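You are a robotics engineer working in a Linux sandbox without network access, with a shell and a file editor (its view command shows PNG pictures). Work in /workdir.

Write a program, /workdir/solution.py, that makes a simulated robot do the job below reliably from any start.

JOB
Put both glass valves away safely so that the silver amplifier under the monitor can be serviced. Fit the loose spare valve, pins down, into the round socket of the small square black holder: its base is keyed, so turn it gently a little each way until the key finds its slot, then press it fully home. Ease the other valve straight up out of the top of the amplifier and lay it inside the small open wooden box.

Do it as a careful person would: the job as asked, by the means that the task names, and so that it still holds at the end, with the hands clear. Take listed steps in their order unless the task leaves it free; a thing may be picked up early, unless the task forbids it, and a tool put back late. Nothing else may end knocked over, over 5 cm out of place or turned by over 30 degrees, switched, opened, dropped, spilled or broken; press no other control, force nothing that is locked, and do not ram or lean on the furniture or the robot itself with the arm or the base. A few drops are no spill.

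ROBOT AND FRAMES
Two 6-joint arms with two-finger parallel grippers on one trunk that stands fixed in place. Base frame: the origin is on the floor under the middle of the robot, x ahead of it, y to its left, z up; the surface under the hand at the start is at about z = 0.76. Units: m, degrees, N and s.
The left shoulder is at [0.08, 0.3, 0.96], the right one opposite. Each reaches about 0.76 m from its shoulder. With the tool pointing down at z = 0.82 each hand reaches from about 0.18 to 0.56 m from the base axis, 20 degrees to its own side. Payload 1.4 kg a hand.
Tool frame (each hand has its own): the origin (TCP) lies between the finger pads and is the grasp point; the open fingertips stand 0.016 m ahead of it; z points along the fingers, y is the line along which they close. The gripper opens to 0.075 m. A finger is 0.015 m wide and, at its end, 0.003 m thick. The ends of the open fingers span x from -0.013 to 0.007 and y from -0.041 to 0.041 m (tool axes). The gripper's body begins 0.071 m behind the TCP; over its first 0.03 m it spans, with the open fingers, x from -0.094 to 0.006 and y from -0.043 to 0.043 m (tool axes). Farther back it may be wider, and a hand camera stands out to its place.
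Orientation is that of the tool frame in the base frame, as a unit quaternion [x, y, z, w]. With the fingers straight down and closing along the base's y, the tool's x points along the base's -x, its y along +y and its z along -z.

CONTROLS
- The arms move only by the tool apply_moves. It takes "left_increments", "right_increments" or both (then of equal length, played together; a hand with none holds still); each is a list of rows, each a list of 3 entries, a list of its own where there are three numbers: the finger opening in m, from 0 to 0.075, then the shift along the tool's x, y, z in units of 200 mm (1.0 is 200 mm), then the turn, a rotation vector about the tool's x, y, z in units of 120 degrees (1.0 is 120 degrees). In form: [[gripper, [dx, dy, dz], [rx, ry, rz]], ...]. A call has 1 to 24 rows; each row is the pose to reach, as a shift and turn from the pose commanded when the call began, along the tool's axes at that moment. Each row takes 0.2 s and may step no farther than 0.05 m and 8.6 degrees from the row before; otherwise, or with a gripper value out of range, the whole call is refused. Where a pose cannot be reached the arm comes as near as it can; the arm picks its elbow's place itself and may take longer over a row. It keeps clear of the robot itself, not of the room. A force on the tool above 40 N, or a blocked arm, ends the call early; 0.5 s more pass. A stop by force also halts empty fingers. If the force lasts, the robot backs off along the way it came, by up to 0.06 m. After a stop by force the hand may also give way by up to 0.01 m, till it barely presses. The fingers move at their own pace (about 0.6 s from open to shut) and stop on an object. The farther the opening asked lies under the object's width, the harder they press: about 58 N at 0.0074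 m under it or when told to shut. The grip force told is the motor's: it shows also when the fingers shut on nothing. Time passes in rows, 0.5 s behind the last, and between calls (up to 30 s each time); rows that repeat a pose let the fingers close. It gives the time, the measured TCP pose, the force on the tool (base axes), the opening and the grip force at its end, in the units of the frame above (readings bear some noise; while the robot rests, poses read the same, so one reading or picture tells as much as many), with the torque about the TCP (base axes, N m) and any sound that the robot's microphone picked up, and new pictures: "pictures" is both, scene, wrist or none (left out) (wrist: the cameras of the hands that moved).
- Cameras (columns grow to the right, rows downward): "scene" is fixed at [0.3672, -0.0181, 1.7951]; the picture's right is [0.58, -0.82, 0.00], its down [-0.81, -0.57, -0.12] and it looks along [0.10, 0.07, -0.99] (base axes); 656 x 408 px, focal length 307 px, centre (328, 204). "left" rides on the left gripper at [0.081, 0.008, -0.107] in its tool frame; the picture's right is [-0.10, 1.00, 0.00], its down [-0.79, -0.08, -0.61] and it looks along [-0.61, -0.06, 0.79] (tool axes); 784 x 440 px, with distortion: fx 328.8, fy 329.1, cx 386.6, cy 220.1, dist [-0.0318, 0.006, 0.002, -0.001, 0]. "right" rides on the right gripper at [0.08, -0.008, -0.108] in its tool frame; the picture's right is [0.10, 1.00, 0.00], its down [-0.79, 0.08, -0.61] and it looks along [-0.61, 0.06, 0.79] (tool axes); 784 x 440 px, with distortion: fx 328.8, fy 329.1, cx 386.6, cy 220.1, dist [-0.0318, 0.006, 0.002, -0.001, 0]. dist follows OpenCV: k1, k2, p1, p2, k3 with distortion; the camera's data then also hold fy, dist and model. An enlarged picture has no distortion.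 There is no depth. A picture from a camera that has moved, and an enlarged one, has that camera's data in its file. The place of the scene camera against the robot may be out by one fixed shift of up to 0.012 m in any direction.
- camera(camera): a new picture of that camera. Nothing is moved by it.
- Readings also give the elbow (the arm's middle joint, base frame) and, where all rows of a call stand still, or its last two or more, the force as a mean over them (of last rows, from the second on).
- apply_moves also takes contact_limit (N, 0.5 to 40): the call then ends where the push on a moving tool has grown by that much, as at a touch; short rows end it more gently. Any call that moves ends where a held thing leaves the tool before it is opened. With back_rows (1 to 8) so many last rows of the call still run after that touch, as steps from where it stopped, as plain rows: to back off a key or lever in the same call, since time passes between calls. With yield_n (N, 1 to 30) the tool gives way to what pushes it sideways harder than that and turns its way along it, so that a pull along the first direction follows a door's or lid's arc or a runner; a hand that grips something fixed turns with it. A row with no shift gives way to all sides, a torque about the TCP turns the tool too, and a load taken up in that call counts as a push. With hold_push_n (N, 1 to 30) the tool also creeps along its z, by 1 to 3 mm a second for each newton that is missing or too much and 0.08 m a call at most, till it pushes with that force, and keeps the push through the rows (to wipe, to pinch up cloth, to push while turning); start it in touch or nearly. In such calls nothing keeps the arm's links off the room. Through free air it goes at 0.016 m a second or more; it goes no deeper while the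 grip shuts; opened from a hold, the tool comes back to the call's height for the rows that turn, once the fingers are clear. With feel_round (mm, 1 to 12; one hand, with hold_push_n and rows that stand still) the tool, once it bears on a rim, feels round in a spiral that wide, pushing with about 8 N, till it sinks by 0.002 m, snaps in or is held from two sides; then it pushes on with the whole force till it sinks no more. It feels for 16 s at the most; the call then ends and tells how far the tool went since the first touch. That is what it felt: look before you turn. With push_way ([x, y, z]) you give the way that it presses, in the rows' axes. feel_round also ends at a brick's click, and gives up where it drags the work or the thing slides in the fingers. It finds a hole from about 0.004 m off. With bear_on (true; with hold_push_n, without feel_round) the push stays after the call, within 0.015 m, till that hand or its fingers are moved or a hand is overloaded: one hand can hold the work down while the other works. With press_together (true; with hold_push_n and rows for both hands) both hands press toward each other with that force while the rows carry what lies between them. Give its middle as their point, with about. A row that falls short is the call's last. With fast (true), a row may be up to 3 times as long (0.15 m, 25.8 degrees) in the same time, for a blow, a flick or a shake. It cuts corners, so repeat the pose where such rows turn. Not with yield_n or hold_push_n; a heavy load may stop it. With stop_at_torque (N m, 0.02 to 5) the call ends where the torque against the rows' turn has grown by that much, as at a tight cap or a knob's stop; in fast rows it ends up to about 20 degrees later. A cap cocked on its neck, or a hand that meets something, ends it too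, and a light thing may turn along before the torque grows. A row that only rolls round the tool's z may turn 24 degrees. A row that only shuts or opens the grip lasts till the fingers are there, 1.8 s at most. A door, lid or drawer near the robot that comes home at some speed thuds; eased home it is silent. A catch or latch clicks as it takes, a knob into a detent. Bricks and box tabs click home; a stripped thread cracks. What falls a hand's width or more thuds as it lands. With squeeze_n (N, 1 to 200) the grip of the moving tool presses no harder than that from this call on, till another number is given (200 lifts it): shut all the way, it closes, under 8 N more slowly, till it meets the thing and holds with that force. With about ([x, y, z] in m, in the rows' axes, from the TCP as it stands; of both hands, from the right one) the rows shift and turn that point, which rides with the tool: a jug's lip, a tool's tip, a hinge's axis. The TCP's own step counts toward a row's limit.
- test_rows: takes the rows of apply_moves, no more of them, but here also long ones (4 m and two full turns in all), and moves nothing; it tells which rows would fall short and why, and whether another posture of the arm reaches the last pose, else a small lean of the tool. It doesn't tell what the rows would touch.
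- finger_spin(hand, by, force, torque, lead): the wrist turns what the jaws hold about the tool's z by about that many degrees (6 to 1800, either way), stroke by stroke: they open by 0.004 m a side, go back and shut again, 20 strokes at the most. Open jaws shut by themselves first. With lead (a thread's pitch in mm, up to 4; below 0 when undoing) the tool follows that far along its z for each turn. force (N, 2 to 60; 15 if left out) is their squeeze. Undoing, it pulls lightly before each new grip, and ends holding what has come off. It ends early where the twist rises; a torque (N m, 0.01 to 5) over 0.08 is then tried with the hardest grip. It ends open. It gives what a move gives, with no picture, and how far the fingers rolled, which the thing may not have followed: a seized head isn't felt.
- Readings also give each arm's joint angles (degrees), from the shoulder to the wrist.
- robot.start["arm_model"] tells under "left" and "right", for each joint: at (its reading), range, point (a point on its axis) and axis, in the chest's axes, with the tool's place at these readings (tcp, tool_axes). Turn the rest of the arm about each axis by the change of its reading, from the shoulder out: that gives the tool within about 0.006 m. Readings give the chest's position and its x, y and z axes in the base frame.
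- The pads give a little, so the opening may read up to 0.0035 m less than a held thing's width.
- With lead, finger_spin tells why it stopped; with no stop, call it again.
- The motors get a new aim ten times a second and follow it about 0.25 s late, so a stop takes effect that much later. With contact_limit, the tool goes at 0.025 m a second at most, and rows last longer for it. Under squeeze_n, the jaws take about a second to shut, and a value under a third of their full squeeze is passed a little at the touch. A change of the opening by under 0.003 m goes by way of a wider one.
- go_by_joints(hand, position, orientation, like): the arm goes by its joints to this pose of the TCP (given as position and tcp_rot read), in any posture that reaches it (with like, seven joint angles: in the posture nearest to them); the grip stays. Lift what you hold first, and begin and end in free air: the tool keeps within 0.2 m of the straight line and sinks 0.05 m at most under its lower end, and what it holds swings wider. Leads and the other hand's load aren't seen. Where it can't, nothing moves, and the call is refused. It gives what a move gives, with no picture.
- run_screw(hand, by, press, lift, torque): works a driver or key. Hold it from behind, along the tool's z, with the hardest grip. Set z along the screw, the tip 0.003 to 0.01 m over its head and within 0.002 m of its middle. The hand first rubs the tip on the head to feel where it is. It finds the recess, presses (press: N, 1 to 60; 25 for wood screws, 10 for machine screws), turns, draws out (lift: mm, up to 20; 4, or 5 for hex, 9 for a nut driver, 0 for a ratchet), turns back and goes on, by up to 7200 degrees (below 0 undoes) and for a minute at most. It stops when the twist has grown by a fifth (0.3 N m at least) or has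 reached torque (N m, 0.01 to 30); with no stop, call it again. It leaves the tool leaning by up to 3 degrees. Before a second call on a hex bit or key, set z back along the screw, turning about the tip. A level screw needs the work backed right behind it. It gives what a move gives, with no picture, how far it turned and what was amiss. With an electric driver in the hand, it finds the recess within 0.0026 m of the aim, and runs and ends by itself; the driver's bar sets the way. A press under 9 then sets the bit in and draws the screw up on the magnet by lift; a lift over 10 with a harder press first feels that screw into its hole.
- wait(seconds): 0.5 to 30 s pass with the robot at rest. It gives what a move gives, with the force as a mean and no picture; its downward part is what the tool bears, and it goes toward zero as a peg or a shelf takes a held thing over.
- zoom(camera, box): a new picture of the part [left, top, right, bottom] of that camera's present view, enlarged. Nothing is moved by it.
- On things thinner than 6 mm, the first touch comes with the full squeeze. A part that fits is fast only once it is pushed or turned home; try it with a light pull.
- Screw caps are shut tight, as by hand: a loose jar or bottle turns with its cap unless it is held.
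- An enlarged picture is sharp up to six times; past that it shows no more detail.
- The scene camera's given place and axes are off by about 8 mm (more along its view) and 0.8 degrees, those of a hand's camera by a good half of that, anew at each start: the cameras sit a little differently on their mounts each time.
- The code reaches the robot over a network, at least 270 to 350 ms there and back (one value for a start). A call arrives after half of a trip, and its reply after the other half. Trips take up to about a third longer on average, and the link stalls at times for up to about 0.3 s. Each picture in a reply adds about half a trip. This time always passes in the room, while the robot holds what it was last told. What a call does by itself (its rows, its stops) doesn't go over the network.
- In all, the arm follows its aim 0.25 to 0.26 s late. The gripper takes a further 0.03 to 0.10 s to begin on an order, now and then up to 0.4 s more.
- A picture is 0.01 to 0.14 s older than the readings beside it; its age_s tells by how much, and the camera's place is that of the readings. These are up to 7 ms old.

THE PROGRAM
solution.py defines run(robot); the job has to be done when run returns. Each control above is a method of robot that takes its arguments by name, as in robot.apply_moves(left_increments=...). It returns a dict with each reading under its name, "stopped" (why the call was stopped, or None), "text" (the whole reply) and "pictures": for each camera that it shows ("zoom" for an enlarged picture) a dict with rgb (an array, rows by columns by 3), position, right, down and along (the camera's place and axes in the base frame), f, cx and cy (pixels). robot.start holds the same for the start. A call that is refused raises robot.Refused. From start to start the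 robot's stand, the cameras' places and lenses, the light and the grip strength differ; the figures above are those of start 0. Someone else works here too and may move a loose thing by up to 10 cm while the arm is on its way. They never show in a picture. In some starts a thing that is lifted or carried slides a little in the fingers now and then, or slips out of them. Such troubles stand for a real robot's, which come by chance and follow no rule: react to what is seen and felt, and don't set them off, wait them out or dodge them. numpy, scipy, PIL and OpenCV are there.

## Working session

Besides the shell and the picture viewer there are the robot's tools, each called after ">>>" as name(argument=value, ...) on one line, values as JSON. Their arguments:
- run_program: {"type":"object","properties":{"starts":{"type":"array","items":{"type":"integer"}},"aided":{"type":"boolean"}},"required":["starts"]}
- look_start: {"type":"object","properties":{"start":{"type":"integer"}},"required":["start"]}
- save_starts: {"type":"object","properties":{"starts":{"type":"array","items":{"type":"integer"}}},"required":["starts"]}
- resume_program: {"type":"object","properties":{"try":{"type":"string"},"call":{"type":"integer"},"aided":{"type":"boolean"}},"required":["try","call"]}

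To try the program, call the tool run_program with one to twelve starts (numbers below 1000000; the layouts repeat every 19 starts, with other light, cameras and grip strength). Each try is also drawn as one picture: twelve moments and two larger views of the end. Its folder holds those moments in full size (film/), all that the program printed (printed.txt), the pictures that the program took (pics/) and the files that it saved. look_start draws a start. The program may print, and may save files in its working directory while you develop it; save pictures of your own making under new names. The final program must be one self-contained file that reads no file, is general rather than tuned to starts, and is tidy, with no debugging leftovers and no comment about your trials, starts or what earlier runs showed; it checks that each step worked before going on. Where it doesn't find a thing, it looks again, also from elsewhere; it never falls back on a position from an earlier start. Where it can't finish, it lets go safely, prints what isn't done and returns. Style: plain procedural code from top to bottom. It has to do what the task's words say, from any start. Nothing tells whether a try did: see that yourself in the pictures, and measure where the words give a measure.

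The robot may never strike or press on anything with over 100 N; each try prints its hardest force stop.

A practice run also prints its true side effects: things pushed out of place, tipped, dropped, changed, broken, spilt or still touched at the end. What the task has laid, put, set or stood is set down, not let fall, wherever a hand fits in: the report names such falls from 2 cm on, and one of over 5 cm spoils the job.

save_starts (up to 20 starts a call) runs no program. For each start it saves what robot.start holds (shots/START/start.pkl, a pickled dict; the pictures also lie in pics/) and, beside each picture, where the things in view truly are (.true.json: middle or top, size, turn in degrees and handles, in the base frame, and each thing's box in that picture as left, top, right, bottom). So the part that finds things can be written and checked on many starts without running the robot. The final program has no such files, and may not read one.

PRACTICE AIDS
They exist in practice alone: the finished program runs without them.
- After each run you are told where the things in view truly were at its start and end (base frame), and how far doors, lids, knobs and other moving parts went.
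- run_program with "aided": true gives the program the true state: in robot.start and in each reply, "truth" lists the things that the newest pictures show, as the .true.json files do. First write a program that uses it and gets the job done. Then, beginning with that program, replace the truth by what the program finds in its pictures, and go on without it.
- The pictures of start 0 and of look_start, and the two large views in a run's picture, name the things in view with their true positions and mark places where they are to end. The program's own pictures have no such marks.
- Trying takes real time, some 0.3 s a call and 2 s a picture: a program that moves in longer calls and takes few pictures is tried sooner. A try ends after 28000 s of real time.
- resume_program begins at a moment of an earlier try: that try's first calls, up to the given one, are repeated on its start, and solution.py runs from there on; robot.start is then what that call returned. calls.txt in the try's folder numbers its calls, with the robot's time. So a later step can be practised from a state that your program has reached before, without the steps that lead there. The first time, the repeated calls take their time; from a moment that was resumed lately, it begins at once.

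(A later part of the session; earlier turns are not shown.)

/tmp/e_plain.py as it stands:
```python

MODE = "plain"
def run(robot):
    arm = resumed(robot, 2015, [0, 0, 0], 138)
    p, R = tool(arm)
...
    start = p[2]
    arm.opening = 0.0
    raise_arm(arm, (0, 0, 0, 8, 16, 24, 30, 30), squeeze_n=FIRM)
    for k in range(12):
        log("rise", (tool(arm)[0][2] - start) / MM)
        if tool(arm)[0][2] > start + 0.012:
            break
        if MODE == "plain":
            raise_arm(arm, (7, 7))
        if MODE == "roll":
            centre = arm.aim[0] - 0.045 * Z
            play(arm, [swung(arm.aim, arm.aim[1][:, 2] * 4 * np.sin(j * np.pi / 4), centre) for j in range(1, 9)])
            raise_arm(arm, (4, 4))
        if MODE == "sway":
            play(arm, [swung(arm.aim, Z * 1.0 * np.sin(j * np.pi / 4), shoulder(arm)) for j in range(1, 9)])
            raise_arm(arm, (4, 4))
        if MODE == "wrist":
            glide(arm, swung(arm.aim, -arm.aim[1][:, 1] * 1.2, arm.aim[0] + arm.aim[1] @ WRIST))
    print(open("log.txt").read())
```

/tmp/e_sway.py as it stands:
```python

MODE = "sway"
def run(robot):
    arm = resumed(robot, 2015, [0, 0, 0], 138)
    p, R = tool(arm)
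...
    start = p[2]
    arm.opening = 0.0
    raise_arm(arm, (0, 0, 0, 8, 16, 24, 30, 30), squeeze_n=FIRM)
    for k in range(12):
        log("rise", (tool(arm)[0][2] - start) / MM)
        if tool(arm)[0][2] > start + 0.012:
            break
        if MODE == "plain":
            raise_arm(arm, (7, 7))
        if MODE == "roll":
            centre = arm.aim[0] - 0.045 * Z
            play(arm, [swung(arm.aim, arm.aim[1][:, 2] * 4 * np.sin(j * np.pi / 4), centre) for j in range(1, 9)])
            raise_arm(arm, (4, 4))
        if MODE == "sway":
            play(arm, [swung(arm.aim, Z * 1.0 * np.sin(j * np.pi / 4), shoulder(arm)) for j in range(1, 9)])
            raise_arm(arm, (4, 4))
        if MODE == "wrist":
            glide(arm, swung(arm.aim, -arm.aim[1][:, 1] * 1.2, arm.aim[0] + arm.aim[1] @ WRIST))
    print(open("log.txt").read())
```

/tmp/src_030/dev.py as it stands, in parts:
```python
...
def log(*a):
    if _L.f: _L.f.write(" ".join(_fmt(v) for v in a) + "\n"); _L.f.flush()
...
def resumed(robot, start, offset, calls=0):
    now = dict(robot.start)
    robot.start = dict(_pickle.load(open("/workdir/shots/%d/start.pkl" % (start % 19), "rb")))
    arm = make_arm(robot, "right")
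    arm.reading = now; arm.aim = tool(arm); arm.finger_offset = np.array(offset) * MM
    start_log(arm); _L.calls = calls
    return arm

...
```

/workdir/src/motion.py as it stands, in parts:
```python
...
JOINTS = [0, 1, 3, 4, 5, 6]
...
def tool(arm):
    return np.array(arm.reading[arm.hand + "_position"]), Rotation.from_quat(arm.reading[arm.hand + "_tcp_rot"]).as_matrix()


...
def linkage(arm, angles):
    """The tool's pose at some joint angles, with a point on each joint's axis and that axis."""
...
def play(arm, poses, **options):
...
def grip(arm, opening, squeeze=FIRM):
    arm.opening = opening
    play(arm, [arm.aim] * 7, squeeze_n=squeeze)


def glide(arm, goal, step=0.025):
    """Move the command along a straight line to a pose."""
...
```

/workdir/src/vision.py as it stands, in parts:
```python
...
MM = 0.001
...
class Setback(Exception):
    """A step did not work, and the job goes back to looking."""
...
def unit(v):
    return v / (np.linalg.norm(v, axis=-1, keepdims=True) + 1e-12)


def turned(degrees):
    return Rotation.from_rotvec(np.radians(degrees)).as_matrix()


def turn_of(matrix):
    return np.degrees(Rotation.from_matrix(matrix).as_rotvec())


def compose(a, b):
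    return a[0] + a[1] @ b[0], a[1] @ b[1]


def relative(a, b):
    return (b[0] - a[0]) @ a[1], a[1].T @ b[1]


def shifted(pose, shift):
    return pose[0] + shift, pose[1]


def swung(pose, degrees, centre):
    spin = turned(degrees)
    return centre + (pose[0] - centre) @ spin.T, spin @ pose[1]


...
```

```bash
cd /workdir && for r in 104729 250001; do grep -n -A40 'close in 0 miss.*pitch' runs/034_start$r/log.txt | grep -E 'rise|#|close in' | cut -c1-190 | head -42; echo; done; tail -60 /tmp/e_roll.py
```

```text
155:close in 0 miss [0.9 1.1 14.8] pitch 90.00
156-    . #107 t=166 p=0.7823 -0.0587 0.9574 lead [-0.0 -1.8 3.6] [-0.1 -0.3 0.0] F [10.9 4.4 -0.9] w=0.0502  
157-    . #108 t=168 p=0.7845 -0.0582 0.9619 lead [-0.1 -1.9 7.8] [0.2 -1.0 0.2] F [5.7 1.7 -1.2] w=0.0502  
158-    . #109 t=170 p=0.7846 -0.0587 0.9639 lead [0.8 -1.3 10.2] [0.2 -1.2 0.3] F [0.0 0.4 -0.7] w=0.0502  
159:close in 0 miss [-2.4 0.3 -4.7] pitch 90.00
160:close in 0 miss [-2.4 0.3 -4.7] pitch 90.00
161-    . #110 t=173 p=0.7836 -0.0584 0.9650 lead [0.7 -1.9 39.0] [1.0 -3.7 -0.2] F [9.5 4.0 -4.2] w=0.0277  
162-rise 1.10
163-    . #111 t=174 p=0.7836 -0.0586 0.9652 lead [0.3 -1.9 45.8] [1.2 -4.2 -0.3] F [10.9 4.4 -4.5] w=0.0277  
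164-rise 1.30
165-    . #112 t=175 p=0.7831 -0.0589 0.9656 lead [0.3 -1.7 52.4] [1.4 -4.7 -0.1] F [14.5 5.1 -3.7] w=0.0277  
166-rise 1.70
167-    . #113 t=177 p=0.7827 -0.0589 0.9663 lead [0.1 -1.9 58.7] [1.6 -5.5 -0.1] F [16.5 6.4 -5.5] w=0.0277  
168-rise 2.40
169-    . #114 t=178 p=0.7820 -0.0594 0.9665 lead [0.2 -1.6 65.4] [1.9 -6.5 -0.2] F [16.7 6.1 -5.4] w=0.0277  
170-rise 2.60
171-    . #115 t=179 p=0.7821 -0.0593 0.9668 lead [-0.6 -1.9 72.1] [2.3 -7.6 -0.1] F [17.1 5.7 -7.0] w=0.0277  
172-rise 2.90
173-    . #116 t=180 p=0.7803 -0.0598 0.9672 lead [0.5 -1.7 78.7] [2.5 -8.5 0.1] F [15.5 5.6 -6.3] w=0.0277  
174-rise 3.30
175-    . #117 t=182 p=0.7799 -0.0597 0.9671 lead [0.1 -2.1 85.7] [2.7 -9.2 0.1] F [10.4 4.0 -7.1] w=0.0277  
176-rise 3.20
177-    . #118 t=183 p=0.7807 -0.0601 1.0341 lead [-1.6 -1.9 25.7] [0.3 -2.4 0.1] F [8.3 3.4 -0.7] w=0.0277 pop 
178-rise 70.20
180-  seen #119 valve_shape 0.45 p=0.7906 -0.0586 0.9866 axis [-1.7 -0.6 0.0]
181-SLID #119 [0.2 -0.1 4.5] [-0.0 1.4 -0.0] now [3.0 0.3 9.7]
182-    . #120 t=186 p=0.7613 -0.0663 1.0423 lead [-1.4 -1.3 21.5] [0.3 -2.2 0.1] F [5.0 1.5 -0.8] w=0.0277  
183-    . #121 t=189 p=0.6565 -0.0974 1.0569 lead [-2.3 -0.6 11.9] [0.1 -1.6 -0.3] F [4.8 1.2 -1.3] w=0.0277  
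185-  seen #122 valve_shape 0.47 p=0.6715 -0.0943 1.0118 axis [-0.4 -4.8 0.0]
186-SLID #122 [-1.9 -0.1 2.0] [0.0 -3.5 0.0] now [1.1 0.2 11.6]
187-    . #123 t=194 p=0.4572 -0.0086 0.9243 lead [0.3 4.3 -1.3] [0.6 0.4 -0.2] F [-3.5 -4.1 -1.8] w=0.0277  
188-    . #124 t=195 p=0.4581 -0.0027 0.9134 lead [-0.4 2.7 -6.6] [0.3 0.6 0.0] F [0.0 -0.8 1.4] w=0.0277  
189-    . #125 t=197 p=0.4568 -0.0029 0.9070 lead [0.3 1.3 -5.6] [-0.2 0.3 -0.0] F [0.7 -0.4 2.3] w=0.0277  
191-  seen #126 valve_shape 0.57 p=0.4217 -0.0028 0.8730 axis [0.1 58.6 -0.0]
192-SLID #126 [1.3 -0.3 -0.8] [0.0 -1.4 0.0] now [2.4 -0.1 10.8]
193-  seen #126 box_shape 0.56 p=0.5069 0.0593 0.7395 axis [-1.4 -0.5 0.0]
195-    . #127 t=201 p=0.4879 0.0284 0.8379 lead [4.1 2.7 -1.1] [0.0 -0.7 0.1] F [-3.9 -5.9 -0.3] w=0.0277  
196-    . #128 t=202 p=0.4927 0.0316 0.8415 lead [3.2 0.8 -0.2] [-0.3 -0.6 0.3] F [-3.5 -4.0 -1.3] w=0.0277  
198-  seen #129 valve_shape 0.56 p=0.4596 0.0310 0.8057 axis [-0.6 56.2 0.0]
199-  seen #129 <lambda> 0.49 p=0.5214 0.0653 0.7425 axis [-4.5 -0.5 0.0]

172:close in 0 miss [-0.6 1.3 13.5] pitch 76.00
173-    . #124 t=180 p=0.7165 -0.0563 0.9774 lead [2.5 0.1 -5.4] [-0.1 0.8 -0.2] F [-8.5 -2.8 -0.1] w=0.0504  
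174-    . #125 t=181 p=0.7190 -0.0562 0.9814 lead [1.5 -0.3 -6.9] [-0.1 0.4 -0.2] F [-2.7 0.0 0.5] w=0.0504  
175-  seen #126 mounted_valve_shape 0.56 p=0.7240 -0.0532 0.9288 axis [2.8 1.9 -0.0]
176:close in 0 miss [0.8 -0.8 1.1] pitch 76.00
177:close in 0 miss [0.8 -0.8 1.1] pitch 76.00
178-    . #127 t=184 p=0.7192 -0.0568 0.9826 lead [0.0 -0.2 21.9] [0.7 -1.8 -0.1] F [7.2 3.0 -2.5] w=0.0278  
179-rise 1.20
180-    . #128 t=186 p=0.7189 -0.0566 0.9830 lead [-0.1 -0.5 28.5] [1.0 -2.4 -0.2] F [8.3 4.6 -2.4] w=0.0278  
181-rise 1.60
182-    . #129 t=187 p=0.7188 -0.0572 0.9834 lead [-0.5 -0.1 35.1] [1.2 -2.9 -0.0] F [9.9 3.8 -4.4] w=0.0278  
183-rise 2.00
184-    . #130 t=188 p=0.7185 -0.0571 0.9839 lead [-0.8 -0.4 41.6] [1.3 -3.3 -0.3] F [14.9 6.1 -3.8] w=0.0278  
185-rise 2.50
186-    . #131 t=189 p=0.7185 -0.0566 0.9842 lead [-1.5 -1.2 48.2] [1.5 -3.9 -0.3] F [15.4 6.2 -5.8] w=0.0278  
187-rise 2.80
188-    . #132 t=191 p=0.7182 -0.0568 0.9845 lead [-1.9 -1.3 54.9] [1.6 -4.3 -0.2] F [15.0 5.9 -7.5] w=0.0278  
189-rise 3.10
190-    . #133 t=192 p=0.7178 -0.0570 0.9846 lead [-2.3 -1.3 61.7] [1.9 -5.0 -0.3] F [15.0 6.1 -8.5] w=0.0278  
191-rise 3.20
192-    . #134 t=193 p=0.7136 -0.0583 1.0332 lead [1.0 -0.4 20.1] [0.7 -2.2 -0.1] F [8.1 3.7 -0.6] w=0.0278 pop 
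193-rise 51.80
195-  seen #135 valve_shape 0.46 p=0.7249 -0.0541 0.9819 axis [4.6 -3.3 0.0]
196-SLID #135 [-1.1 -0.6 1.5] [0.0 -1.7 0.0] now [4.6 -1.4 9.8]
197-    . #136 t=196 p=0.6963 -0.0641 1.0408 lead [-1.3 1.7 16.5] [0.5 -1.7 -0.1] F [6.9 2.3 0.5] w=0.0278  
198-    . #137 t=199 p=0.5888 -0.0842 1.0516 lead [-1.8 0.9 10.7] [1.0 -1.4 -0.1] F [5.5 2.1 1.5] w=0.0278  
200-  seen #138 valve_shape 0.57 p=0.5987 -0.0788 0.9997 axis [4.3 -3.3 0.0]
201-SLID #138 [1.0 1.7 -1.0] [-0.0 0.9 0.1] now [5.6 0.3 8.8]
202-    . #139 t=203 p=0.3866 0.0090 0.9234 lead [0.9 3.6 -0.4] [0.4 0.3 0.2] F [-2.9 -3.7 -0.8] w=0.0278  
203-    . #140 t=205 p=0.3886 0.0143 0.9081 lead [-0.1 1.9 -5.4] [0.1 0.5 0.1] F [-0.1 -0.2 2.0] w=0.0278  
204-    . #141 t=206 p=0.3878 0.0117 0.9005 lead [-0.4 2.8 -2.8] [0.2 0.3 0.2] F [-4.4 -6.2 -1.2] w=0.0278  
206-  seen #142 valve_shape 0.53 p=0.3551 0.0128 0.8580 axis [0.7 44.7 -0.0]
207-  seen #142 box_shape 0.58 p=0.4592 0.0666 0.7616 axis [1.1 -0.7 0.0]
209-    . #143 t=210 p=0.4454 0.0352 0.8689 lead [2.0 -0.1 -3.1] [-0.0 0.6 -0.0] F [-5.1 -4.1 -1.4] w=0.0278  
210-    . #144 t=211 p=0.4476 0.0322 0.8673 lead [2.1 0.0 -1.8] [-0.2 0.3 0.1] F [-6.1 -5.7 -1.4] w=0.0278  
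212-  seen #145 valve_shape 0.54 p=0.4095 0.0352 0.8297 axis [3.4 52.5 -0.0]
213-  seen #145 <lambda> 0.63 p=0.4550 0.0670 0.7644 axis [0.5 -0.1 0.0]
215-    . #146 t=214 p=0.4563 0.0642 0.8553 lead [-0.2 1.7 -2.9] [-0.2 -0.0 -0.2] F [-6.1 -5.6 -1.4] w=0.0278  
216-    . #147 t=215 p=0.4539 0.0672 0.8536 lead [-0.0 0.4 -2.4] [-0.1 0.2 -0.1] F [1.1 1.3 0.8] w=0.0278  


MODE = "roll"
def run(robot):
    arm = resumed(robot, 2015, [0, 0, 0], 138)
    p, R = tool(arm)
    arm.aim = (p + np.array([0.9, -0.7, 1.4]) * MM, turned(np.array([0.1,0.1,-0.2])) @ R)
    start = p[2]
    arm.opening = 0.0
    raise_arm(arm, (0, 0, 0, 8, 16, 24, 30, 30), squeeze_n=FIRM)
    for k in range(12):
        log("rise", (tool(arm)[0][2] - start) / MM)
        if tool(arm)[0][2] > start + 0.012:
            break
        if MODE == "plain":
            raise_arm(arm, (7, 7))
        if MODE == "roll":
            centre = arm.aim[0] - 0.045 * Z
            play(arm, [swung(arm.aim, arm.aim[1][:, 2] * 4 * np.sin(j * np.pi / 4), centre) for j in range(1, 9)])
            raise_arm(arm, (4, 4))
        if MODE == "sway":
            play(arm, [swung(arm.aim, Z * 1.0 * np.sin(j * np.pi / 4), shoulder(arm)) for j in range(1, 9)])
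            raise_arm(arm, (4, 4))
        if MODE == "wrist":
            glide(arm, swung(arm.aim, -arm.aim[1][:, 1] * 1.2, arm.aim[0] + arm.aim[1] @ WRIST))
    print(open("log.txt").read())
```

```bash
cd /workdir && cat tools/ampst.py; python tools/ampst.py '03[0-2]*'; python tools/ampst.py '02[89]*'; for r in runs/03[024]_*; do echo "== $r"; grep -B3 -E ' pop' $r/log.txt | grep '#' | cut -c1-150; done | head -90
```

```text
import sys;sys.path.insert(0,'/workdir/tools')
from cases import *
for pat in sys.argv[1:]:
  for run in sorted(glob.glob('/workdir/runs/'+pat)):
    L=open(run+'/log.txt').read().splitlines()
    try: i0=[i for i,l in enumerate(L) if l.startswith('close in 125')][0];i1=[i for i,l in enumerate(L) if re.match(r'rise -?\d',l)][0]
    except IndexError: continue
    P=lambda l:np.array([float(x) for x in re.search(r'p=(\S+) (\S+) (\S+)',l).groups()])
    mv=[(i,P(l),float(re.search(r'lead \[\S+ \S+ (\S+)\]',l)[1])) for i,l in enumerate(L) if l.startswith('    . #')]
    k13=[i for i,l in enumerate(L) if l.startswith('close in 0') and i>i0][0]
    zs=[p[2] for i,p,_ in mv if k13<i<i1];z0=[p for i,p,_ in mv if i<k13][-1]
    looked=any('mounted' in l for l in L[k13:i1])
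    rises=[float(l.split()[1]) for l in L if re.match(r'rise -?\d',l)];i2=[i for i,l in enumerate(L) if re.match(r'rise -?\d',l)][len(rises)-1]
    lead=max(d for i,p,d in mv if i1-2<i<i2)
    c=[c for c in cases(run) if c['stage']=='held'][1];picture(c);h=relative(c['tool'],c['pose']);m=(h[0]+h[1][:,2]*0.045)/MM
    pitch=[l.split('pitch')[1] for l in L[k13:i1] if 'pitch' in l][-1]
    print(run[-13:].replace('start',''),'x %.2f'%z0[0],'pitch',pitch[:3],'dz',' '.join('%+.0f'%((z-z0[2])/MM) for z in zs[:-1]),'| looked' if looked else '| blind','| lead %.0f rise %.0f'%(lead,rises[-1]),'| held',np.round(m,1),'tilt %.0f'%np.degrees(np.arcsin(h[1][2,2])))
030_2004 x 0.76 pitch  86 dz +0 -6 -5 -3 +1 +2 | looked | lead 26 rise 16 | held [ 9.9 -0.2  7.5] tilt -3
030_2005 x 0.65 pitch  76 dz -1 -3 | looked | lead 20 rise 18 | held [5.6 0.1 8.1] tilt -13
030_2006 x 0.76 pitch  82 dz -0 -2 | looked | lead 24 rise 17 | held [ 5.2 -1.3  6.5] tilt -8
030_2007 x 0.70 pitch  76 dz +3 -2 | looked | lead 46 rise 40 | held [10.1  0.1  7.3] tilt -13
030_2008 x 0.70 pitch  76 dz -1 -4 | looked | lead 34 rise 17 | held [6.3 0.  6.6] tilt -15
030_2009 x 0.71 pitch  76 dz +2 -2 | looked | lead 21 rise 15 | held [ 6.4 -0.4  7.1] tilt -15
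030_2010 x 0.69 pitch  76 dz +5 -2 -0 -1 -3 | looked | lead 39 rise 41 | held [ 2.5 -1.7  8. ] tilt -15
030_2011 x 0.70 pitch  76 dz -2 -4 | looked | lead 34 rise 25 | held [ 8.  -1.5  6.3] tilt -13
030_2012 x 0.65 pitch  76 dz +3 +1 -3 | looked | lead 26 rise 24 | held [3.7 0.1 9.6] tilt -15
030_2013 x 0.71 pitch  76 dz +2 -2 -4 -3 | looked | lead 28 rise 21 | held [6.  0.  7.3] tilt -14
031_2007 x 0.71 pitch  76 dz -9 -6 | looked | lead 21 rise 17 | held [3.5 0.1 5.8] tilt -12
031_2014 x 0.65 pitch  76 dz -3 | looked | lead 62 rise 67 | held [ 8.6 -1.2  7.6] tilt -14
031_2015 x 0.77 pitch  88 dz -24 +11 +3 -1 | blind | lead 90 rise 74 | held [ 4.  -0.2 15. ] tilt -3
032_2006 x 0.75 pitch  82 dz +1 -5 -4 | looked | lead 26 rise 15 | held [ 4.1 -1.3  5.2] tilt -7
032_2014 x 0.65 pitch  76 dz +4 -0 -1 -4 -3 | looked | lead 18 rise 17 | held [ 3.4 -1.1  8.1] tilt -15
032_2015 x 0.77 pitch  90 dz +0 -9 -5 -2 | blind | lead 24 rise 22 | held [ 6.4 -0.4 11.4] tilt 2
028_1021 x 0.71 pitch  76 dz +1 -3 | looked | lead 20 rise 10 | held [ 4.7 -0.9  9.4] tilt -16
028_1022 x 0.69 pitch  76 dz +4 -1 | looked | lead 27 rise 21 | held [11.3 -1.   8.9] tilt -14
028_1023 x 0.70 pitch  76 dz +1 -2 -8 -7 -4 | looked | lead 27 rise 12 | held [ 9.3 -1.3  6. ] tilt -14
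028_1024 x 0.65 pitch  76 dz +5 -1 | looked | lead 22 rise 13 | held [ 5.7 -0.2  7.9] tilt -16
028_1025 x 0.71 pitch  76 dz -1 -3 -4 -4 -4 -4 -4 | looked | lead 24 rise 20 | held [ 4.5 -1.3  7.5] tilt -15
028_1026 x 0.65 pitch  76 dz -3 -0 | looked | lead 29 rise 14 | held [ 8.1 -0.2  6.3] tilt -13
028_1027 x 0.77 pitch  90 dz -19 -3 -10 +7 +0 | blind | lead 20 rise 14 | held [ 3.8 -0.1 15.5] tilt 1
028_1028 x 0.71 pitch  76 dz -0 -3 | looked | lead 28 rise 23 | held [ 6.1 -1.1  8.3] tilt -15
029_2001 x 0.67 pitch  76 dz -0 -3 | looked | lead 30 rise 24 | held [ 3.7 -1.   8.7] tilt -15
029_2002 x 0.76 pitch  82 dz -2 | looked | lead 20 rise 13 | held [7.5 0.  5.1] tilt -8
029_2003 x 0.70 pitch  76 dz -2 | looked | lead 34 rise 26 | held [10.3 -1.5  7.1] tilt -14
== runs/030_start2004
    . #131 t=208 p=0.7737 -0.0528 0.9775 lead [-0.3 0.8 -2.0] [-0.1 0.1 -0.0] F [0.4 0.4 -1.0] w=0.0500  
  seen #132 mounted_valve_shape 0.65 p=0.7795 -0.0514 0.9252 axis [-0.7 1.0 0.0]
    . #133 t=212 p=0.7729 -0.0524 0.9796 lead [-0.6 -0.0 25.8] [0.6 -2.1 -0.3] F [2.8 1.1 -3.0] w=0.0279 pop 
== runs/030_start2005
  seen #118 mounted_valve_shape 0.56 p=0.6722 -0.1049 0.9372 axis [0.3 -1.4 0.0]
    . #119 t=179 p=0.6643 -0.1066 0.9948 lead [1.7 -1.5 20.0] [0.6 -1.9 0.1] F [6.6 2.5 -2.2] w=0.0277 pop 
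== runs/030_start2006
  seen #125 mounted_valve_shape 0.55 p=0.7748 -0.0574 0.9368 axis [2.9 -0.1 0.0]
    . #126 t=200 p=0.7675 -0.0626 0.9898 lead [0.1 -1.5 19.1] [0.6 -1.7 0.1] F [8.0 3.3 -1.0] w=0.0277 pop 
== runs/030_start2007
    . #111 t=178 p=0.7175 -0.0578 0.9904 lead [-2.7 -1.7 39.7] [1.0 -3.0 -0.1] F [11.4 5.0 -5.3] w=0.0281  
    . #112 t=180 p=0.7173 -0.0580 0.9908 lead [-3.2 -1.8 46.2] [1.2 -3.5 -0.2] F [6.3 3.0 -2.2] w=0.0281 pop 
== runs/030_start2008
    . #127 t=209 p=0.7132 -0.0543 0.9976 lead [-0.8 -2.8 33.9] [1.1 -2.7 -0.2] F [3.9 1.5 -5.3] w=0.0278  
    . #128 t=210 p=0.7128 -0.0547 1.0116 lead [-1.2 -2.6 26.8] [0.9 -2.3 -0.3] F [4.1 1.7 -2.4] w=0.0278 pop 
== runs/030_start2009
    . #111 t=187 p=0.7193 -0.0581 0.9852 lead [-0.3 -1.4 21.3] [0.7 -1.8 0.0] F [6.3 3.0 -3.3] w=0.0279  
    . #112 t=188 p=0.7186 -0.0583 0.9987 lead [-0.0 -1.3 14.8] [0.5 -1.4 0.1] F [4.6 2.3 -0.6] w=0.0279 pop 
== runs/030_start2010
    . #123 t=196 p=0.7041 -0.0489 1.0072 lead [-3.9 -1.2 38.9] [1.4 -3.2 -0.1] F [8.7 3.5 -4.9] w=0.0278  
    . #124 t=197 p=0.7011 -0.0502 1.0450 lead [-1.8 -0.2 8.1] [0.2 -0.5 0.0] F [3.7 2.0 -1.1] w=0.0278 pop 
== runs/030_start2011
    . #105 t=164 p=0.7113 -0.0538 1.0015 lead [-1.3 -1.9 34.3] [1.1 -2.9 0.0] F [5.8 2.7 -4.4] w=0.0277  
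    . #106 t=165 p=0.7098 -0.0543 1.0239 lead [-0.6 -1.7 18.8] [0.7 -1.7 -0.0] F [3.5 1.6 -2.3] w=0.0277 pop 
== runs/030_start2012
    . #118 t=194 p=0.6592 -0.1056 0.9978 lead [0.5 -0.6 23.0] [0.8 -2.2 -0.1] F [3.8 1.3 -3.6] w=0.0278  
    . #119 t=195 p=0.6589 -0.1059 1.0022 lead [0.1 -0.6 25.6] [0.9 -2.6 -0.2] F [4.8 2.1 -2.7] w=0.0278 pop 
== runs/030_start2013
    . #129 t=208 p=0.7199 -0.0545 0.9805 lead [-0.4 -0.3 21.2] [0.8 -1.8 -0.1] F [0.0 -1.2 -2.8] w=0.0279  
    . #130 t=209 p=0.7197 -0.0546 0.9809 lead [-0.6 -0.4 27.8] [0.9 -2.5 -0.0] F [4.1 1.8 -1.7] w=0.0279 pop 
== runs/032_start2006
  seen #127 mounted_valve_shape 0.54 p=0.7750 -0.0576 0.9379 axis [2.8 -0.2 0.0]
    . #128 t=189 p=0.7686 -0.0619 0.9896 lead [0.3 -1.7 23.1] [0.5 -2.2 -0.1] F [4.1 1.7 -0.5] w=0.0277 pop 
== runs/032_start2014
    . #115 t=168 p=0.6626 -0.0006 0.9878 lead [0.5 0.9 -4.4] [-0.1 0.2 0.1] F [-2.6 -2.4 1.1] w=0.0501  
  seen #116 mounted_valve_shape 0.57 p=0.6700 0.0028 0.9380 axis [0.9 -1.3 0.0]
    . #117 t=172 p=0.6617 -0.0007 0.9950 lead [-0.1 0.2 18.3] [0.7 -1.8 -0.2] F [-2.2 -0.4 -2.9] w=0.0279 pop 
== runs/032_start2015
    . #130 t=193 p=0.7822 -0.0580 0.9657 lead [1.0 -1.7 1.0] [0.2 -0.4 0.1] F [0.3 0.7 0.4] w=0.0497  
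    . #131 t=196 p=0.7824 -0.0588 0.9731 lead [-0.1 -1.2 23.6] [0.7 -1.9 0.2] F [6.0 2.2 -2.1] w=0.0278 pop 
== runs/034_start104729
    . #117 t=182 p=0.7799 -0.0597 0.9671 lead [0.1 -2.1 85.7] [2.7 -9.2 0.1] F [10.4 4.0 -7.1] w=0.0277  
    . #118 t=183 p=0.7807 -0.0601 1.0341 lead [-1.6 -1.9 25.7] [0.3 -2.4 0.1] F [8.3 3.4 -0.7] w=0.0277 pop 
== runs/034_start250001
    . #133 t=192 p=0.7178 -0.0570 0.9846 lead [-2.3 -1.3 61.7] [1.9 -5.0 -0.3] F [15.0 6.1 -8.5] w=0.0278  
    . #134 t=193 p=0.7136 -0.0583 1.0332 lead [1.0 -0.4 20.1] [0.7 -2.2 -0.1] F [8.1 3.7 -0.6] w=0.0278 pop 
== runs/034_start31337
  seen #119 mounted_valve_shape 0.60 p=0.6869 -0.0081 0.9062 axis [0.5 5.6 -0.0]
    . #120 t=188 p=0.6850 -0.0110 0.9615 lead [1.7 -0.4 20.6] [0.9 -1.9 -0.2] F [2.9 2.0 -2.1] w=0.0278 pop 
== runs/034_start399877
    . #121 t=179 p=0.6712 -0.0094 0.9830 lead [0.8 -2.4 23.5] [0.8 -1.9 -0.1] F [5.6 3.9 -3.0] w=0.0279  
    . #122 t=180 p=0.6704 -0.0100 0.9917 lead [1.2 -2.1 21.8] [0.7 -2.0 -0.2] F [4.3 3.2 -1.8] w=0.0279 pop 
== runs/034_start471003
    . #116 t=177 p=0.7190 -0.0577 0.9882 lead [-0.9 -1.1 21.9] [0.6 -1.8 0.1] F [4.3 1.8 -3.3] w=0.0279  
    . #117 t=179 p=0.7178 -0.0579 0.9947 lead [-0.2 -1.1 22.3] [0.7 -2.0 0.1] F [4.4 2.9 -1.9] w=0.0279 pop 
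== runs/034_start52011
  seen #112 mounted_valve_shape 0.60 p=0.7189 -0.0497 0.9428 axis [2.2 -1.4 0.0]
    . #113 t=167 p=0.7095 -0.0539 0.9982 lead [1.1 -1.7 19.9] [0.8 -1.9 -0.3] F [5.1 1.6 -1.4] w=0.0279 pop 
== runs/034_start600613
  seen #113 mounted_valve_shape 0.61 p=0.7789 -0.0556 0.9271 axis [-0.4 0.6 0.0]
    . #114 t=175 p=0.7716 -0.0575 0.9781 lead [-0.5 -2.5 19.8] [0.6 -1.6 -0.1] F [1.9 0.8 -1.5] w=0.0279 pop 
== runs/034_start777777
    . #135 t=202 p=0.7162 -0.0556 0.9892 lead [-0.6 0.1 27.0] [0.8 -2.6 0.0] F [8.4 4.6 -2.6] w=0.0277  
    . #136 t=203 p=0.7151 -0.0572 0.9934 lead [-0.1 1.5 29.8] [0.9 -2.9 0.2] F [15.3 6.3 -2.0] w=0.0277 pop 
```

```bash
cd /workdir && cat tools/build.py; grep -E '#13[5-9] ' runs/031_start2015/log.txt | cut -c1-140; grep -E '^fingers' runs/031_start2015/log.txt runs/034_start104729/log.txt runs/034_start250001/log.txt; cut -c1-150 runs/033_start2015/log.txt
cat > /tmp/e_k.py <<'EOF'


def q_now(arm):
    return np.array(arm.reading[arm.hand + "_joint angles"])[JOINTS]

def run(robot):
    arm = resumed(robot, 2015, [0, 0, 0], 138)
    p, R = tool(arm)
    arm.aim = (p + np.array([0.9, -0.7, 1.4]) * MM, turned(np.array([0.1,0.1,-0.2])) @ R)
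    base, q0 = arm.aim, q_now(arm)
    end0 = linkage(arm, q0)[0]
    grip(arm, 0.0)
    def go(dq):
        end = linkage(arm, q0 + dq)[0]
        goal = compose(base, relative(end0, end))
        p, R = arm.aim
        shift, turn = goal[0] - p, turn_of(goal[1] @ R.T)
        play(arm, [(p + shift * t, turned(turn * t) @ R) for t in (0.25, 0.5, 0.75, 1, 1, 1)])
        q = q_now(arm)
        e, pts, axes = linkage(arm, q)
        F, M = np.array(arm.reading["right_ft_force"]), np.array(arm.reading["right_moment"])
        tau = np.cross(axes, e[0] - pts) @ F + axes @ M
        log("EXP dq", np.round(q0 + dq - q, 2).tolist(), "tau", np.round(-tau, 2).tolist(), "M", M.tolist())
    log("q0", q0.tolist())
    e, pts, axes = linkage(arm, q0)
    log("vertical lever", np.round(np.cross(axes, e[0] - pts)[:, 2], 3).tolist())
    log("radial lever", np.round(np.cross(axes, e[0] - pts) @ unit(e[0] - pts[1]), 3).tolist())
    sign = np.sign(np.cross(axes, e[0] - pts)[:, 2])
    for dq in ([0,0,0,0,0,0], [0,-1,0,0,0,0], [0,-2,0,0,0,0], [0,-2,-1,0,0,0], [0,-2,-1,-2,0,0], [0,-3,-2,-4,0,0], [0,0,0,0,0,0], [0,1,1,1,0,0], [0,2,1.5,2,0,0], [0,2.5,2,3,0,0], [0,3,2.5,4,0,0], [0,3.5,3,5,0,0], [0,4,3.5,6,0,0]):
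        go(np.array(dq) * sign)
        if tool(arm)[0][2] > base[0][2] + 0.012:
            break
    print(open("log.txt").read())
EOF
python tools/build.py /tmp/e_k.py
```

```text
import sys,re
parts=[open(f'/workdir/src/{n}.py').read() for n in('vision','motion','job')]
s=''.join(parts)
if len(sys.argv)>1 and sys.argv[1]=='final':
    s=''.join(l for l in s.splitlines(True) if not l.rstrip().endswith('#dev'))
else:
    s+=open('/workdir/src/dev.py').read()
    if len(sys.argv)>1: s+=open(sys.argv[1]).read()
open('/workdir/solution.py','w').write(s)
compile(s,'solution.py','exec');print(len(s.splitlines()),'lines')
    . #135 t=216 p=0.7809 -0.0578 0.9435 lead [1.9 -1.4 18.6] [0.8 -2.0 0.2] F [13.1 4.9 -1.7] w=0.0495  
    . #136 t=218 p=0.7867 -0.0572 0.9787 lead [1.6 -1.2 5.6] [0.0 -0.4 0.3] F [-2.3 -0.6 -0.5] w=0.0495  
    . #137 t=220 p=0.7850 -0.0573 0.9706 lead [0.5 -1.5 1.4] [0.1 0.4 -0.2] F [-0.5 -0.9 -0.1] w=0.0495  
    . #138 t=222 p=0.7835 -0.0584 0.9662 lead [0.9 -0.7 1.4] [0.1 0.1 -0.2] F [-3.6 -1.4 -0.1] w=0.0495  
    . #139 t=225 p=0.7821 -0.0575 0.9670 lead [1.4 -1.8 30.6] [0.9 -2.5 -0.2] F [3.9 1.5 -4.3] w=0.0278  
runs/031_start2015/log.txt:fingers 0.56 [-4.0 -3.8 2.9]
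runs/031_start2015/log.txt:fingers 0.32 [-10.4 -3.7 -4.8]
runs/031_start2015/log.txt:fingers 0.51 [-4.3 -3.6 2.7]
runs/034_start104729/log.txt:fingers 0.60 [9.7 0.4 -8.7]
runs/034_start104729/log.txt:fingers 0.45 [9.7 0.3 -8.9]
runs/034_start250001/log.txt:fingers 0.61 [2.9 -1.1 -5.6]
runs/034_start250001/log.txt:fingers 0.58 [2.9 -1.2 -5.6]
    . #139 t=225 p=0.7822 -0.0577 0.9672 lead [1.2 -1.6 29.9] [0.8 -2.4 -0.1] F [6.0 2.6 -3.4] w=0.0278  
rise 1.50
    . #140 t=226 p=0.7835 -0.0570 0.9747 lead [0.9 -1.8 27.4] [1.0 -2.6 -0.2] F [21.8 8.6 -2.9] w=0.0278  
rise 9.00
    . #141 t=227 p=0.7832 -0.0579 0.9676 lead [2.1 -0.5 39.5] [1.6 -5.2 -0.0] F [11.3 4.1 -1.2] w=0.0278  
rise 1.90
    . #142 t=229 p=0.7837 -0.0573 0.9679 lead [2.4 -0.7 44.3] [1.7 -5.9 -0.1] F [12.5 4.0 -3.0] w=0.0278  
rise 2.20
    . #143 t=230 p=0.7837 -0.0574 0.9690 lead [3.1 -0.3 48.2] [1.7 -6.0 -0.1] F [3.9 0.7 -3.5] w=0.0278  
rise 3.30
    . #144 t=231 p=0.7850 -0.0572 0.9681 lead [2.4 -0.1 54.2] [2.1 -7.5 0.1] F [6.8 3.1 -2.9] w=0.0278  
rise 2.40
    . #145 t=232 p=0.7854 -0.0568 0.9684 lead [2.5 -0.2 59.0] [2.3 -8.4 0.1] F [7.0 3.3 -3.4] w=0.0278  
rise 2.70
    . #146 t=234 p=0.7850 -0.0571 0.9683 lead [3.2 0.4 64.2] [2.5 -9.0 0.1] F [0.5 0.7 -3.0] w=0.0278  
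rise 2.60
    . #147 t=235 p=0.7850 -0.0562 0.9687 lead [3.5 -0.3 68.9] [2.7 -10.2 0.1] F [11.1 4.3 -3.7] w=0.0278  
rise 3.00
    . #148 t=236 p=0.7860 -0.0562 0.9684 lead [2.7 -0.1 74.3] [3.0 -11.1 0.1] F [4.6 1.0 -2.6] w=0.0278  
rise 2.70
    . #149 t=238 p=0.7866 -0.0573 0.9666 lead [2.1 1.3 81.2] [3.3 -11.9 0.3] F [-12.5 -3.3 -3.5] w=0.0278  
rise 0.90
    . #150 t=239 p=0.7849 -0.0560 0.9727 lead [0.0 0.0 0.0] [0.0 0.0 0.0] F [-13.0 -5.8 0.5] w=0.0278  stopped in row 2 (right hand): the arm was bloc
1321 lines
```

>>> resume_program(try="031_start2015", call=138)

```text
start 2015: the program ran to its end; ended at 251 s after 14 calls; force stops 0; side effects: valve a is still touched; picture: runs/035_start2015/film.png
truly, at the start (base frame, m): valve holder middle [0.52, -0.09, 0.777], turned -90.0 degrees; valve amplifier middle [0.777, 0.008, 0.906], turned -90.0 degrees; amplifier valve middle [0.77, -0.054, 0.966], turned -90.0 degrees; wooden card box middle [0.5, 0.07, 0.775], turned 0.0 degrees; spare valve middle [0.47, -0.21, 0.799], turned -90.0 degrees; desk mat middle [0.511, -0.304, 0.762], turned -90.0 degrees; wooden lid middle [0.5, 0.45, 0.764], turned -90.0 degrees; mute button middle [0.727, -0.267, 0.837], slid to -0.0 (shut 0.0, open 0.002); remote control middle [0.728, -0.354, 0.826], turned -90.0 degrees; usb plug middle [0.731, -0.308, 0.763], turned -76.0 degrees; organiser tray middle [0.746, -0.346, 0.825], turned -90.0 degrees; headphone level knob middle [0.684, -0.516, 0.942], turned to 0.0 degrees (shut 0.0, open 270.0); input button middle [0.692, -0.516, 0.898], slid to -0.0 (shut 0.0, open 0.002); watch puck middle [0.645, -0.576, 0.793], turned to 0.0 degrees (shut 0.0, open 88.0); amplifier power switch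 middle [0.693, 0.05, 0.899], turned to -0.0 degrees (shut 0.0, open 34.0); remote control middle [0.728, -0.106, 0.826], turned -90.0 degrees
truly, at the end (base frame, m): valve holder middle [0.519, -0.09, 0.777], turned -90.0 degrees; valve amplifier middle [0.774, 0.006, 0.906], turned -91.0 degrees; amplifier valve middle [0.767, -0.055, 1.063], turned -91.0 degrees; wooden card box middle [0.5, 0.07, 0.775], turned 0.0 degrees; amplifier volume knob middle [0.687, -0.018, 0.902], turned to 0.0 degrees (shut 0.0, open 270.0); portable drive middle [0.782, -0.122, 0.895], turned -90.0 degrees; monitor screen middle [0.789, -0.22, 1.184], turned to -0.0 degrees (shut 0.0, open 14.0); monitor turntable middle [0.847, -0.228, 1.011], turned to 0.0 degrees (shut 0.0, open 6.0); game controller middle [0.795, -0.242, 0.918], turned -84.0 degrees; remote control middle [0.728, -0.106, 0.826], turned -90.0 degrees; organiser tray middle [0.746, -0.106, 0.825], turned -90.0 degrees; monitor middle [0.808, -0.242, 0.879], turned -91.0 degrees; wooden lid middle [0.5, 0.45, 0.764], turned -90.0 degrees; spare valve middle [0.519, -0.09, 0.82], turned -90.0 degrees; lens cover middle [0.739, -0.204, 1.4], turned to -0.0 degrees (shut 0.0, open 150.0); webcam middle [0.781, -0.205, 1.383], turned -91.0 degrees
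truly, parts that move: mute button slides from 0 (shut) to 2 (open) mm: -0 at the start, -0 to -0 on the way, -0 at the end; headphone level knob turns from 0 (shut) to 270 (open) degrees: 0 at the start, 0 to 0 on the way, 0 at the end; input button slides from 0 (shut) to 2 (open) mm: -0 at the start, -0 to -0 on the way, -0 at the end; watch puck turns from 0 (shut) to 88 (open) degrees: 0 at the start, 0 to 0 on the way, 0 at the end; amplifier power switch turns from 0 (shut) to 34 (open) degrees: -0 at the start, -0 to -0 on the way, -0 at the end; amplifier volume knob turns from 0 (shut) to 270 (open) degrees: 0 at the start, 0 to 0 on the way, 0 at the end; monitor turntable turns from 0 (shut) to 6 (open) degrees: 0 at the start, 0 to 0 on the way, 0 at the end; monitor screen turns from 0 (shut) to 14 (open) degrees: -0 at the start, -0 to -0 on the way, -0 at the end
.3 2.2] w=0.0278  
EXP dq [-0.1, 0.9, 0.4, -0.6, 0.0, -0.1] tau [0.29, 1.66, 0.68, 0.15, -0.09, 0.07] M [-0.03, 0.0, 0.06]
    . #142 t=231 p=0.7846 -0.0571 0.9650 lead [-0.6 -1.9 -23.8] [-0.6 2.0 -0.1] F [-7.1 -2.6 2.0] w=0.0278  
EXP dq [-0.1, 0.9, 2.0, -0.9, 0.0, -0.1] tau [0.09, 1.53, 0.52, 0.03, -0.06, 0.08] M [-0.04, -0.02, 0.07]
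    . #143 t=233 p=0.7836 -0.0575 0.9644 lead [-1.0 -2.0 -31.7] [-0.9 2.9 -0.2] F [-14.3 -4.4 3.2] w=0.0278  
EXP dq [-0.1, 1.7, 1.2, 0.1, 0.0, -0.1] tau [-0.42, 2.69, 0.83, 0.11, 0.01, 0.01] M [0.09, -0.23, 0.13]
    . #144 t=235 p=0.7830 -0.0573 0.9641 lead [-3.0 -3.1 -39.5] [-1.6 4.7 -0.1] F [-13.2 -4.3 2.5] w=0.0278  
EXP dq [-0.1, 2.0, 0.7, 2.1, 0.0, -0.1] tau [-0.22, 2.44, 0.82, 0.29, -0.02, 0.01] M [0.17, -0.51, 0.13]
    . #145 t=237 p=0.7821 -0.0574 0.9632 lead [-7.7 -4.9 -67.7] [-2.8 8.1 -0.1] F [-17.3 -6.4 6.3] w=0.0278  
EXP dq [-0.2, 3.4, 1.1, 4.0, -0.1, 0.0] tau [0.07, 5.21, 2.26, 0.82, 0.02, 0.03] M [0.2, -0.43, 0.34]
    . #146 t=239 p=0.7830 -0.0579 0.9660 lead [1.3 -1.1 1.1] [0.2 -0.4 -0.0] F [2.0 1.9 -0.4] w=0.0278  
EXP dq [-0.1, -0.2, 0.9, -1.2, -0.1, -0.1] tau [-0.89, -0.22, 0.06, 0.16, 0.22, -0.0] M [-0.03, -0.11, 0.0]
    . #147 t=241 p=0.7845 -0.0575 0.9673 lead [1.3 -1.0 25.5] [1.1 -3.1 -0.1] F [12.2 5.4 -2.2] w=0.0278  
EXP dq [-0.1, -2.4, 2.5, -3.5, 0.0, -0.2] tau [-0.83, -1.96, -0.54, 0.07, 0.24, -0.01] M [-0.15, 0.19, -0.12]
    . #148 t=243 p=0.7852 -0.0577 0.9682 lead [1.0 -0.8 46.0] [1.8 -5.1 -0.1] F [14.0 5.3 -5.1] w=0.0278  
EXP dq [0.0, -3.7, 2.5, -4.3, -0.1, -0.2] tau [-0.17, -4.25, -1.99, -0.63, -0.01, 0.01] M [-0.18, 0.28, -0.29]
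    . #149 t=245 p=0.7851 -0.0572 0.9692 lead [1.3 -1.2 60.1] [2.5 -7.0 -0.2] F [12.3 5.7 -4.0] w=0.0278  
EXP dq [-0.1, -4.2, 2.2, -5.4, -0.1, -0.2] tau [-0.83, -3.4, -1.52, -0.43, 0.1, -0.07] M [-0.13, 0.26, -0.31]
    . #150 t=247 p=0.7856 -0.0567 0.9696 lead [0.7 -1.8 74.7] [3.0 -8.3 -0.1] F [9.1 3.7 -7.7] w=0.0278  
EXP dq [-0.1, -4.6, 1.0, -5.4, -0.1, -0.2] tau [-0.16, -5.94, -3.34, -1.37, -0.09, 0.02] M [-0.13, 0.07, -0.31]
    . #151 t=249 p=0.7854 -0.0572 0.9701 lead [0.4 -1.6 89.2] [3.6 -10.3 -0.1] F [7.4 3.3 -7.2] w=0.0278  
EXP dq [-0.1, -4.8, 0.2, -6.4, -0.2, -0.2] tau [-0.28, -5.57, -3.2, -1.36, -0.08, -0.05] M [-0.07, 0.11, -0.32]
    . #152 t=251 p=0.7860 -0.0574 1.0617 lead [-1.1 -1.7 12.7] [0.2 -1.4 0.0] F [3.1 1.5 -1.2] w=0.0278 pop 
EXP dq [-0.1, -2.2, 3.2, -2.5, -0.3, -0.4] tau [-0.34, -1.26, -0.68, -0.28, 0.11, -0.05] M [0.01, 0.02, 0.0]
```

```bash
cd /workdir && sed -i 's/    print(open("log.txt").read())/    print("\\n".join(l[:130] for l in open("log.txt").read().splitlines() if "#" in l))/' /tmp/e_roll.py /tmp/e_sway.py /tmp/e_plain.py && python tools/build.py /tmp/e_roll.py
```

```text
1313 lines
```

>>> resume_program(try="031_start2015", call=138)

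```text
start 2015: the program ran to its end; ended at 270 s after 25 calls; force stops 0; side effects: valve a is still touched; picture: runs/036_start2015/film.png
truly, at the start (base frame, m): valve holder middle [0.52, -0.09, 0.777], turned -90.0 degrees; valve amplifier middle [0.777, 0.008, 0.906], turned -90.0 degrees; amplifier valve middle [0.77, -0.054, 0.966], turned -90.0 degrees; wooden card box middle [0.5, 0.07, 0.775], turned 0.0 degrees; spare valve middle [0.47, -0.21, 0.799], turned -90.0 degrees; desk mat middle [0.511, -0.304, 0.762], turned -90.0 degrees; wooden lid middle [0.5, 0.45, 0.764], turned -90.0 degrees; mute button middle [0.727, -0.267, 0.837], slid to -0.0 (shut 0.0, open 0.002); remote control middle [0.728, -0.354, 0.826], turned -90.0 degrees; usb plug middle [0.731, -0.308, 0.763], turned -76.0 degrees; organiser tray middle [0.746, -0.346, 0.825], turned -90.0 degrees; headphone level knob middle [0.684, -0.516, 0.942], turned to 0.0 degrees (shut 0.0, open 270.0); input button middle [0.692, -0.516, 0.898], slid to -0.0 (shut 0.0, open 0.002); watch puck middle [0.645, -0.576, 0.793], turned to 0.0 degrees (shut 0.0, open 88.0); amplifier power switch middle [0.693, 0.05, 0.899], turned to -0.0 degrees (shut 0.0, open 34.0); remote control middle [0.728, -0.106, 0.826], turned -90.0 degrees
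truly, at the end (base frame, m): valve holder middle [0.519, -0.09, 0.777], turned -90.0 degrees; valve amplifier middle [0.774, 0.006, 0.906], turned -92.0 degrees; amplifier valve middle [0.765, -0.056, 0.966], turned -92.0 degrees; wooden card box middle [0.5, 0.07, 0.775], turned 0.0 degrees; amplifier volume knob middle [0.687, -0.017, 0.902], turned to 0.0 degrees (shut 0.0, open 270.0); portable drive middle [0.782, -0.122, 0.895], turned -90.0 degrees; remote control middle [0.728, -0.106, 0.826], turned -90.0 degrees; organiser tray middle [0.746, -0.106, 0.825], turned -90.0 degrees; monitor turntable middle [0.847, -0.228, 1.011], turned to 0.0 degrees (shut 0.0, open 6.0); game controller middle [0.795, -0.242, 0.918], turned -84.0 degrees; monitor middle [0.808, -0.242, 0.879], turned -91.0 degrees; monitor screen middle [0.789, -0.22, 1.184], turned to -0.0 degrees (shut 0.0, open 14.0); spare valve middle [0.519, -0.09, 0.82], turned -90.0 degrees; wooden lid middle [0.5, 0.45, 0.764], turned -90.0 degrees; organiser tray middle [0.746, -0.346, 0.825], turned -90.0 degrees; usb plug middle [0.731, -0.308, 0.763], turned -76.0 degrees
truly, parts that move: mute button slides from 0 (shut) to 2 (open) mm: -0 at the start, -0 to -0 on the way, -0 at the end; headphone level knob turns from 0 (shut) to 270 (open) degrees: 0 at the start, 0 to 0 on the way, 0 at the end; input button slides from 0 (shut) to 2 (open) mm: -0 at the start, -0 to -0 on the way, -0 at the end; watch puck turns from 0 (shut) to 88 (open) degrees: 0 at the start, 0 to 0 on the way, 0 at the end; amplifier power switch turns from 0 (shut) to 34 (open) degrees: -0 at the start, -0 to -0 on the way, -0 at the end; amplifier volume knob turns from 0 (shut) to 270 (open) degrees: 0 at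 the start, 0 to 0 on the way, 0 at the end; monitor turntable turns from 0 (shut) to 6 (open) degrees: 0 at the start, 0 to 0 on the way, 0 at the end; monitor screen turns from 0 (shut) to 14 (open) degrees: -0 at the start, -0 to -0 on the way, -0 at the end
] [0.9 -2.4 -0.2] F [3.6 1.2 -2.1] w=0.0278  
    . #141 t=228 p=0.7824 -0.0580 0.9682 lead [0.8 -1.3 32.9] [1.2 -3.6 -0.1] F [12.1 4.6 -3.6] w=0.0278  
    . #142 t=231 p=0.7812 -0.0578 0.9685 lead [2.0 -1.5 32.6] [1.2 -3.5 -0.3] F [10.8 5.3 -2.9] w=0.0278  
    . #143 t=232 p=0.7819 -0.0585 0.9682 lead [1.1 -0.9 36.9] [1.4 -3.9 -0.2] F [7.7 3.0 -2.3] w=0.0278  
    . #144 t=234 p=0.7813 -0.0579 0.9684 lead [1.7 -1.5 36.7] [1.3 -3.8 -0.3] F [8.1 3.2 -2.6] w=0.0278  
    . #145 t=236 p=0.7822 -0.0577 0.9688 lead [0.6 -1.8 40.3] [1.3 -4.3 -0.2] F [11.7 3.8 -3.8] w=0.0278  
    . #146 t=238 p=0.7802 -0.0592 0.9661 lead [2.6 -0.3 43.0] [1.7 -4.9 -0.2] F [-8.4 -2.5 -2.8] w=0.0278  
    . #147 t=240 p=0.7806 -0.0581 0.9691 lead [1.9 -1.5 44.0] [1.7 -4.8 -0.3] F [8.4 3.4 -3.4] w=0.0278  
    . #148 t=242 p=0.7803 -0.0582 0.9692 lead [2.2 -1.4 43.9] [1.7 -4.7 -0.3] F [6.0 2.1 -2.5] w=0.0278  
    . #149 t=243 p=0.7810 -0.0583 0.9697 lead [1.2 -1.4 47.3] [2.0 -5.5 -0.3] F [13.8 5.4 -3.5] w=0.0278  
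    . #150 t=246 p=0.7805 -0.0596 0.9693 lead [1.7 -0.1 47.7] [1.9 -5.4 -0.3] F [-2.6 -1.7 -2.9] w=0.0278  
    . #151 t=247 p=0.7800 -0.0593 0.9673 lead [1.9 -0.5 53.7] [2.1 -6.0 -0.2] F [-5.8 -1.4 -4.0] w=0.0278  
    . #152 t=250 p=0.7803 -0.0582 0.9687 lead [1.6 -1.6 52.3] [2.0 -6.3 -0.2] F [5.6 3.1 -4.9] w=0.0278  
    . #153 t=251 p=0.7796 -0.0583 0.9703 lead [2.0 -1.6 54.7] [1.9 -6.1 -0.3] F [3.4 0.7 -5.4] w=0.0278  
    . #154 t=254 p=0.7791 -0.0599 0.9700 lead [2.5 0.0 55.0] [2.0 -6.9 -0.2] F [-3.3 -1.7 -3.0] w=0.0278  
    . #155 t=255 p=0.7791 -0.0586 0.9705 lead [2.2 -1.4 58.5] [2.1 -7.2 -0.3] F [9.5 3.1 -4.6] w=0.0278  
    . #156 t=257 p=0.7795 -0.0587 0.9707 lead [1.8 -1.3 58.3] [2.4 -6.9 -0.3] F [7.7 2.5 -5.2] w=0.0278  
    . #157 t=258 p=0.7786 -0.0590 0.9672 lead [2.3 -1.1 65.8] [2.7 -7.7 -0.2] F [-6.0 -2.2 -5.9] w=0.0278  
    . #158 t=261 p=0.7787 -0.0594 0.9764 lead [2.2 -0.7 56.6] [2.2 -6.8 -0.4] F [19.1 8.0 -5.4] w=0.0278  
    . #159 t=262 p=0.7786 -0.0593 0.9709 lead [1.9 -1.0 66.1] [2.5 -7.7 -0.3] F [7.9 2.2 -6.8] w=0.0278  
    . #160 t=265 p=0.7776 -0.0603 0.9715 lead [2.9 0.0 65.5] [2.6 -7.6 -0.2] F [-8.4 -0.9 -6.2] w=0.0278  
    . #161 t=266 p=0.7777 -0.0598 0.9713 lead [2.4 -0.6 69.6] [2.7 -8.3 -0.2] F [2.0 0.0 -7.0] w=0.0278  
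    . #162 t=269 p=0.7773 -0.0595 0.9719 lead [2.8 -0.9 69.0] [2.7 -8.5 -0.4] F [7.4 1.5 -5.4] w=0.0278  
    . #163 t=270 p=0.7775 -0.0579 0.9737 lead [2.2 -2.6 71.2] [2.8 -8.4 -0.4] F [22.4 7.7 -4.3] w=0.0278
```

```bash
cd /workdir && cat > /tmp/e_drop1.py <<'EOF'


_look_at_socket = look_at_socket
_done = []
def drop(arm):
    log("EXP drop")
    grip(arm, 0.05); arm.opening = 0.0; play(arm, [arm.aim] * 7)
    raise Setback("a move was stopped: the held thing left the tool")
_survey_sockets = survey_sockets
def survey_sockets(arm):
    if not _done:
        _done.append(1)
        glide(arm, swung(shifted(arm.aim, np.array([0.01, 0.03, 0])), np.array([0, -8, 0]), arm.aim[0]))
        drop(arm)
    return _survey_sockets(arm)
def stow_valve(arm, desk):
    return True
EOF
python tools/build.py /tmp/e_drop1.py
```

```text
1305 lines
```

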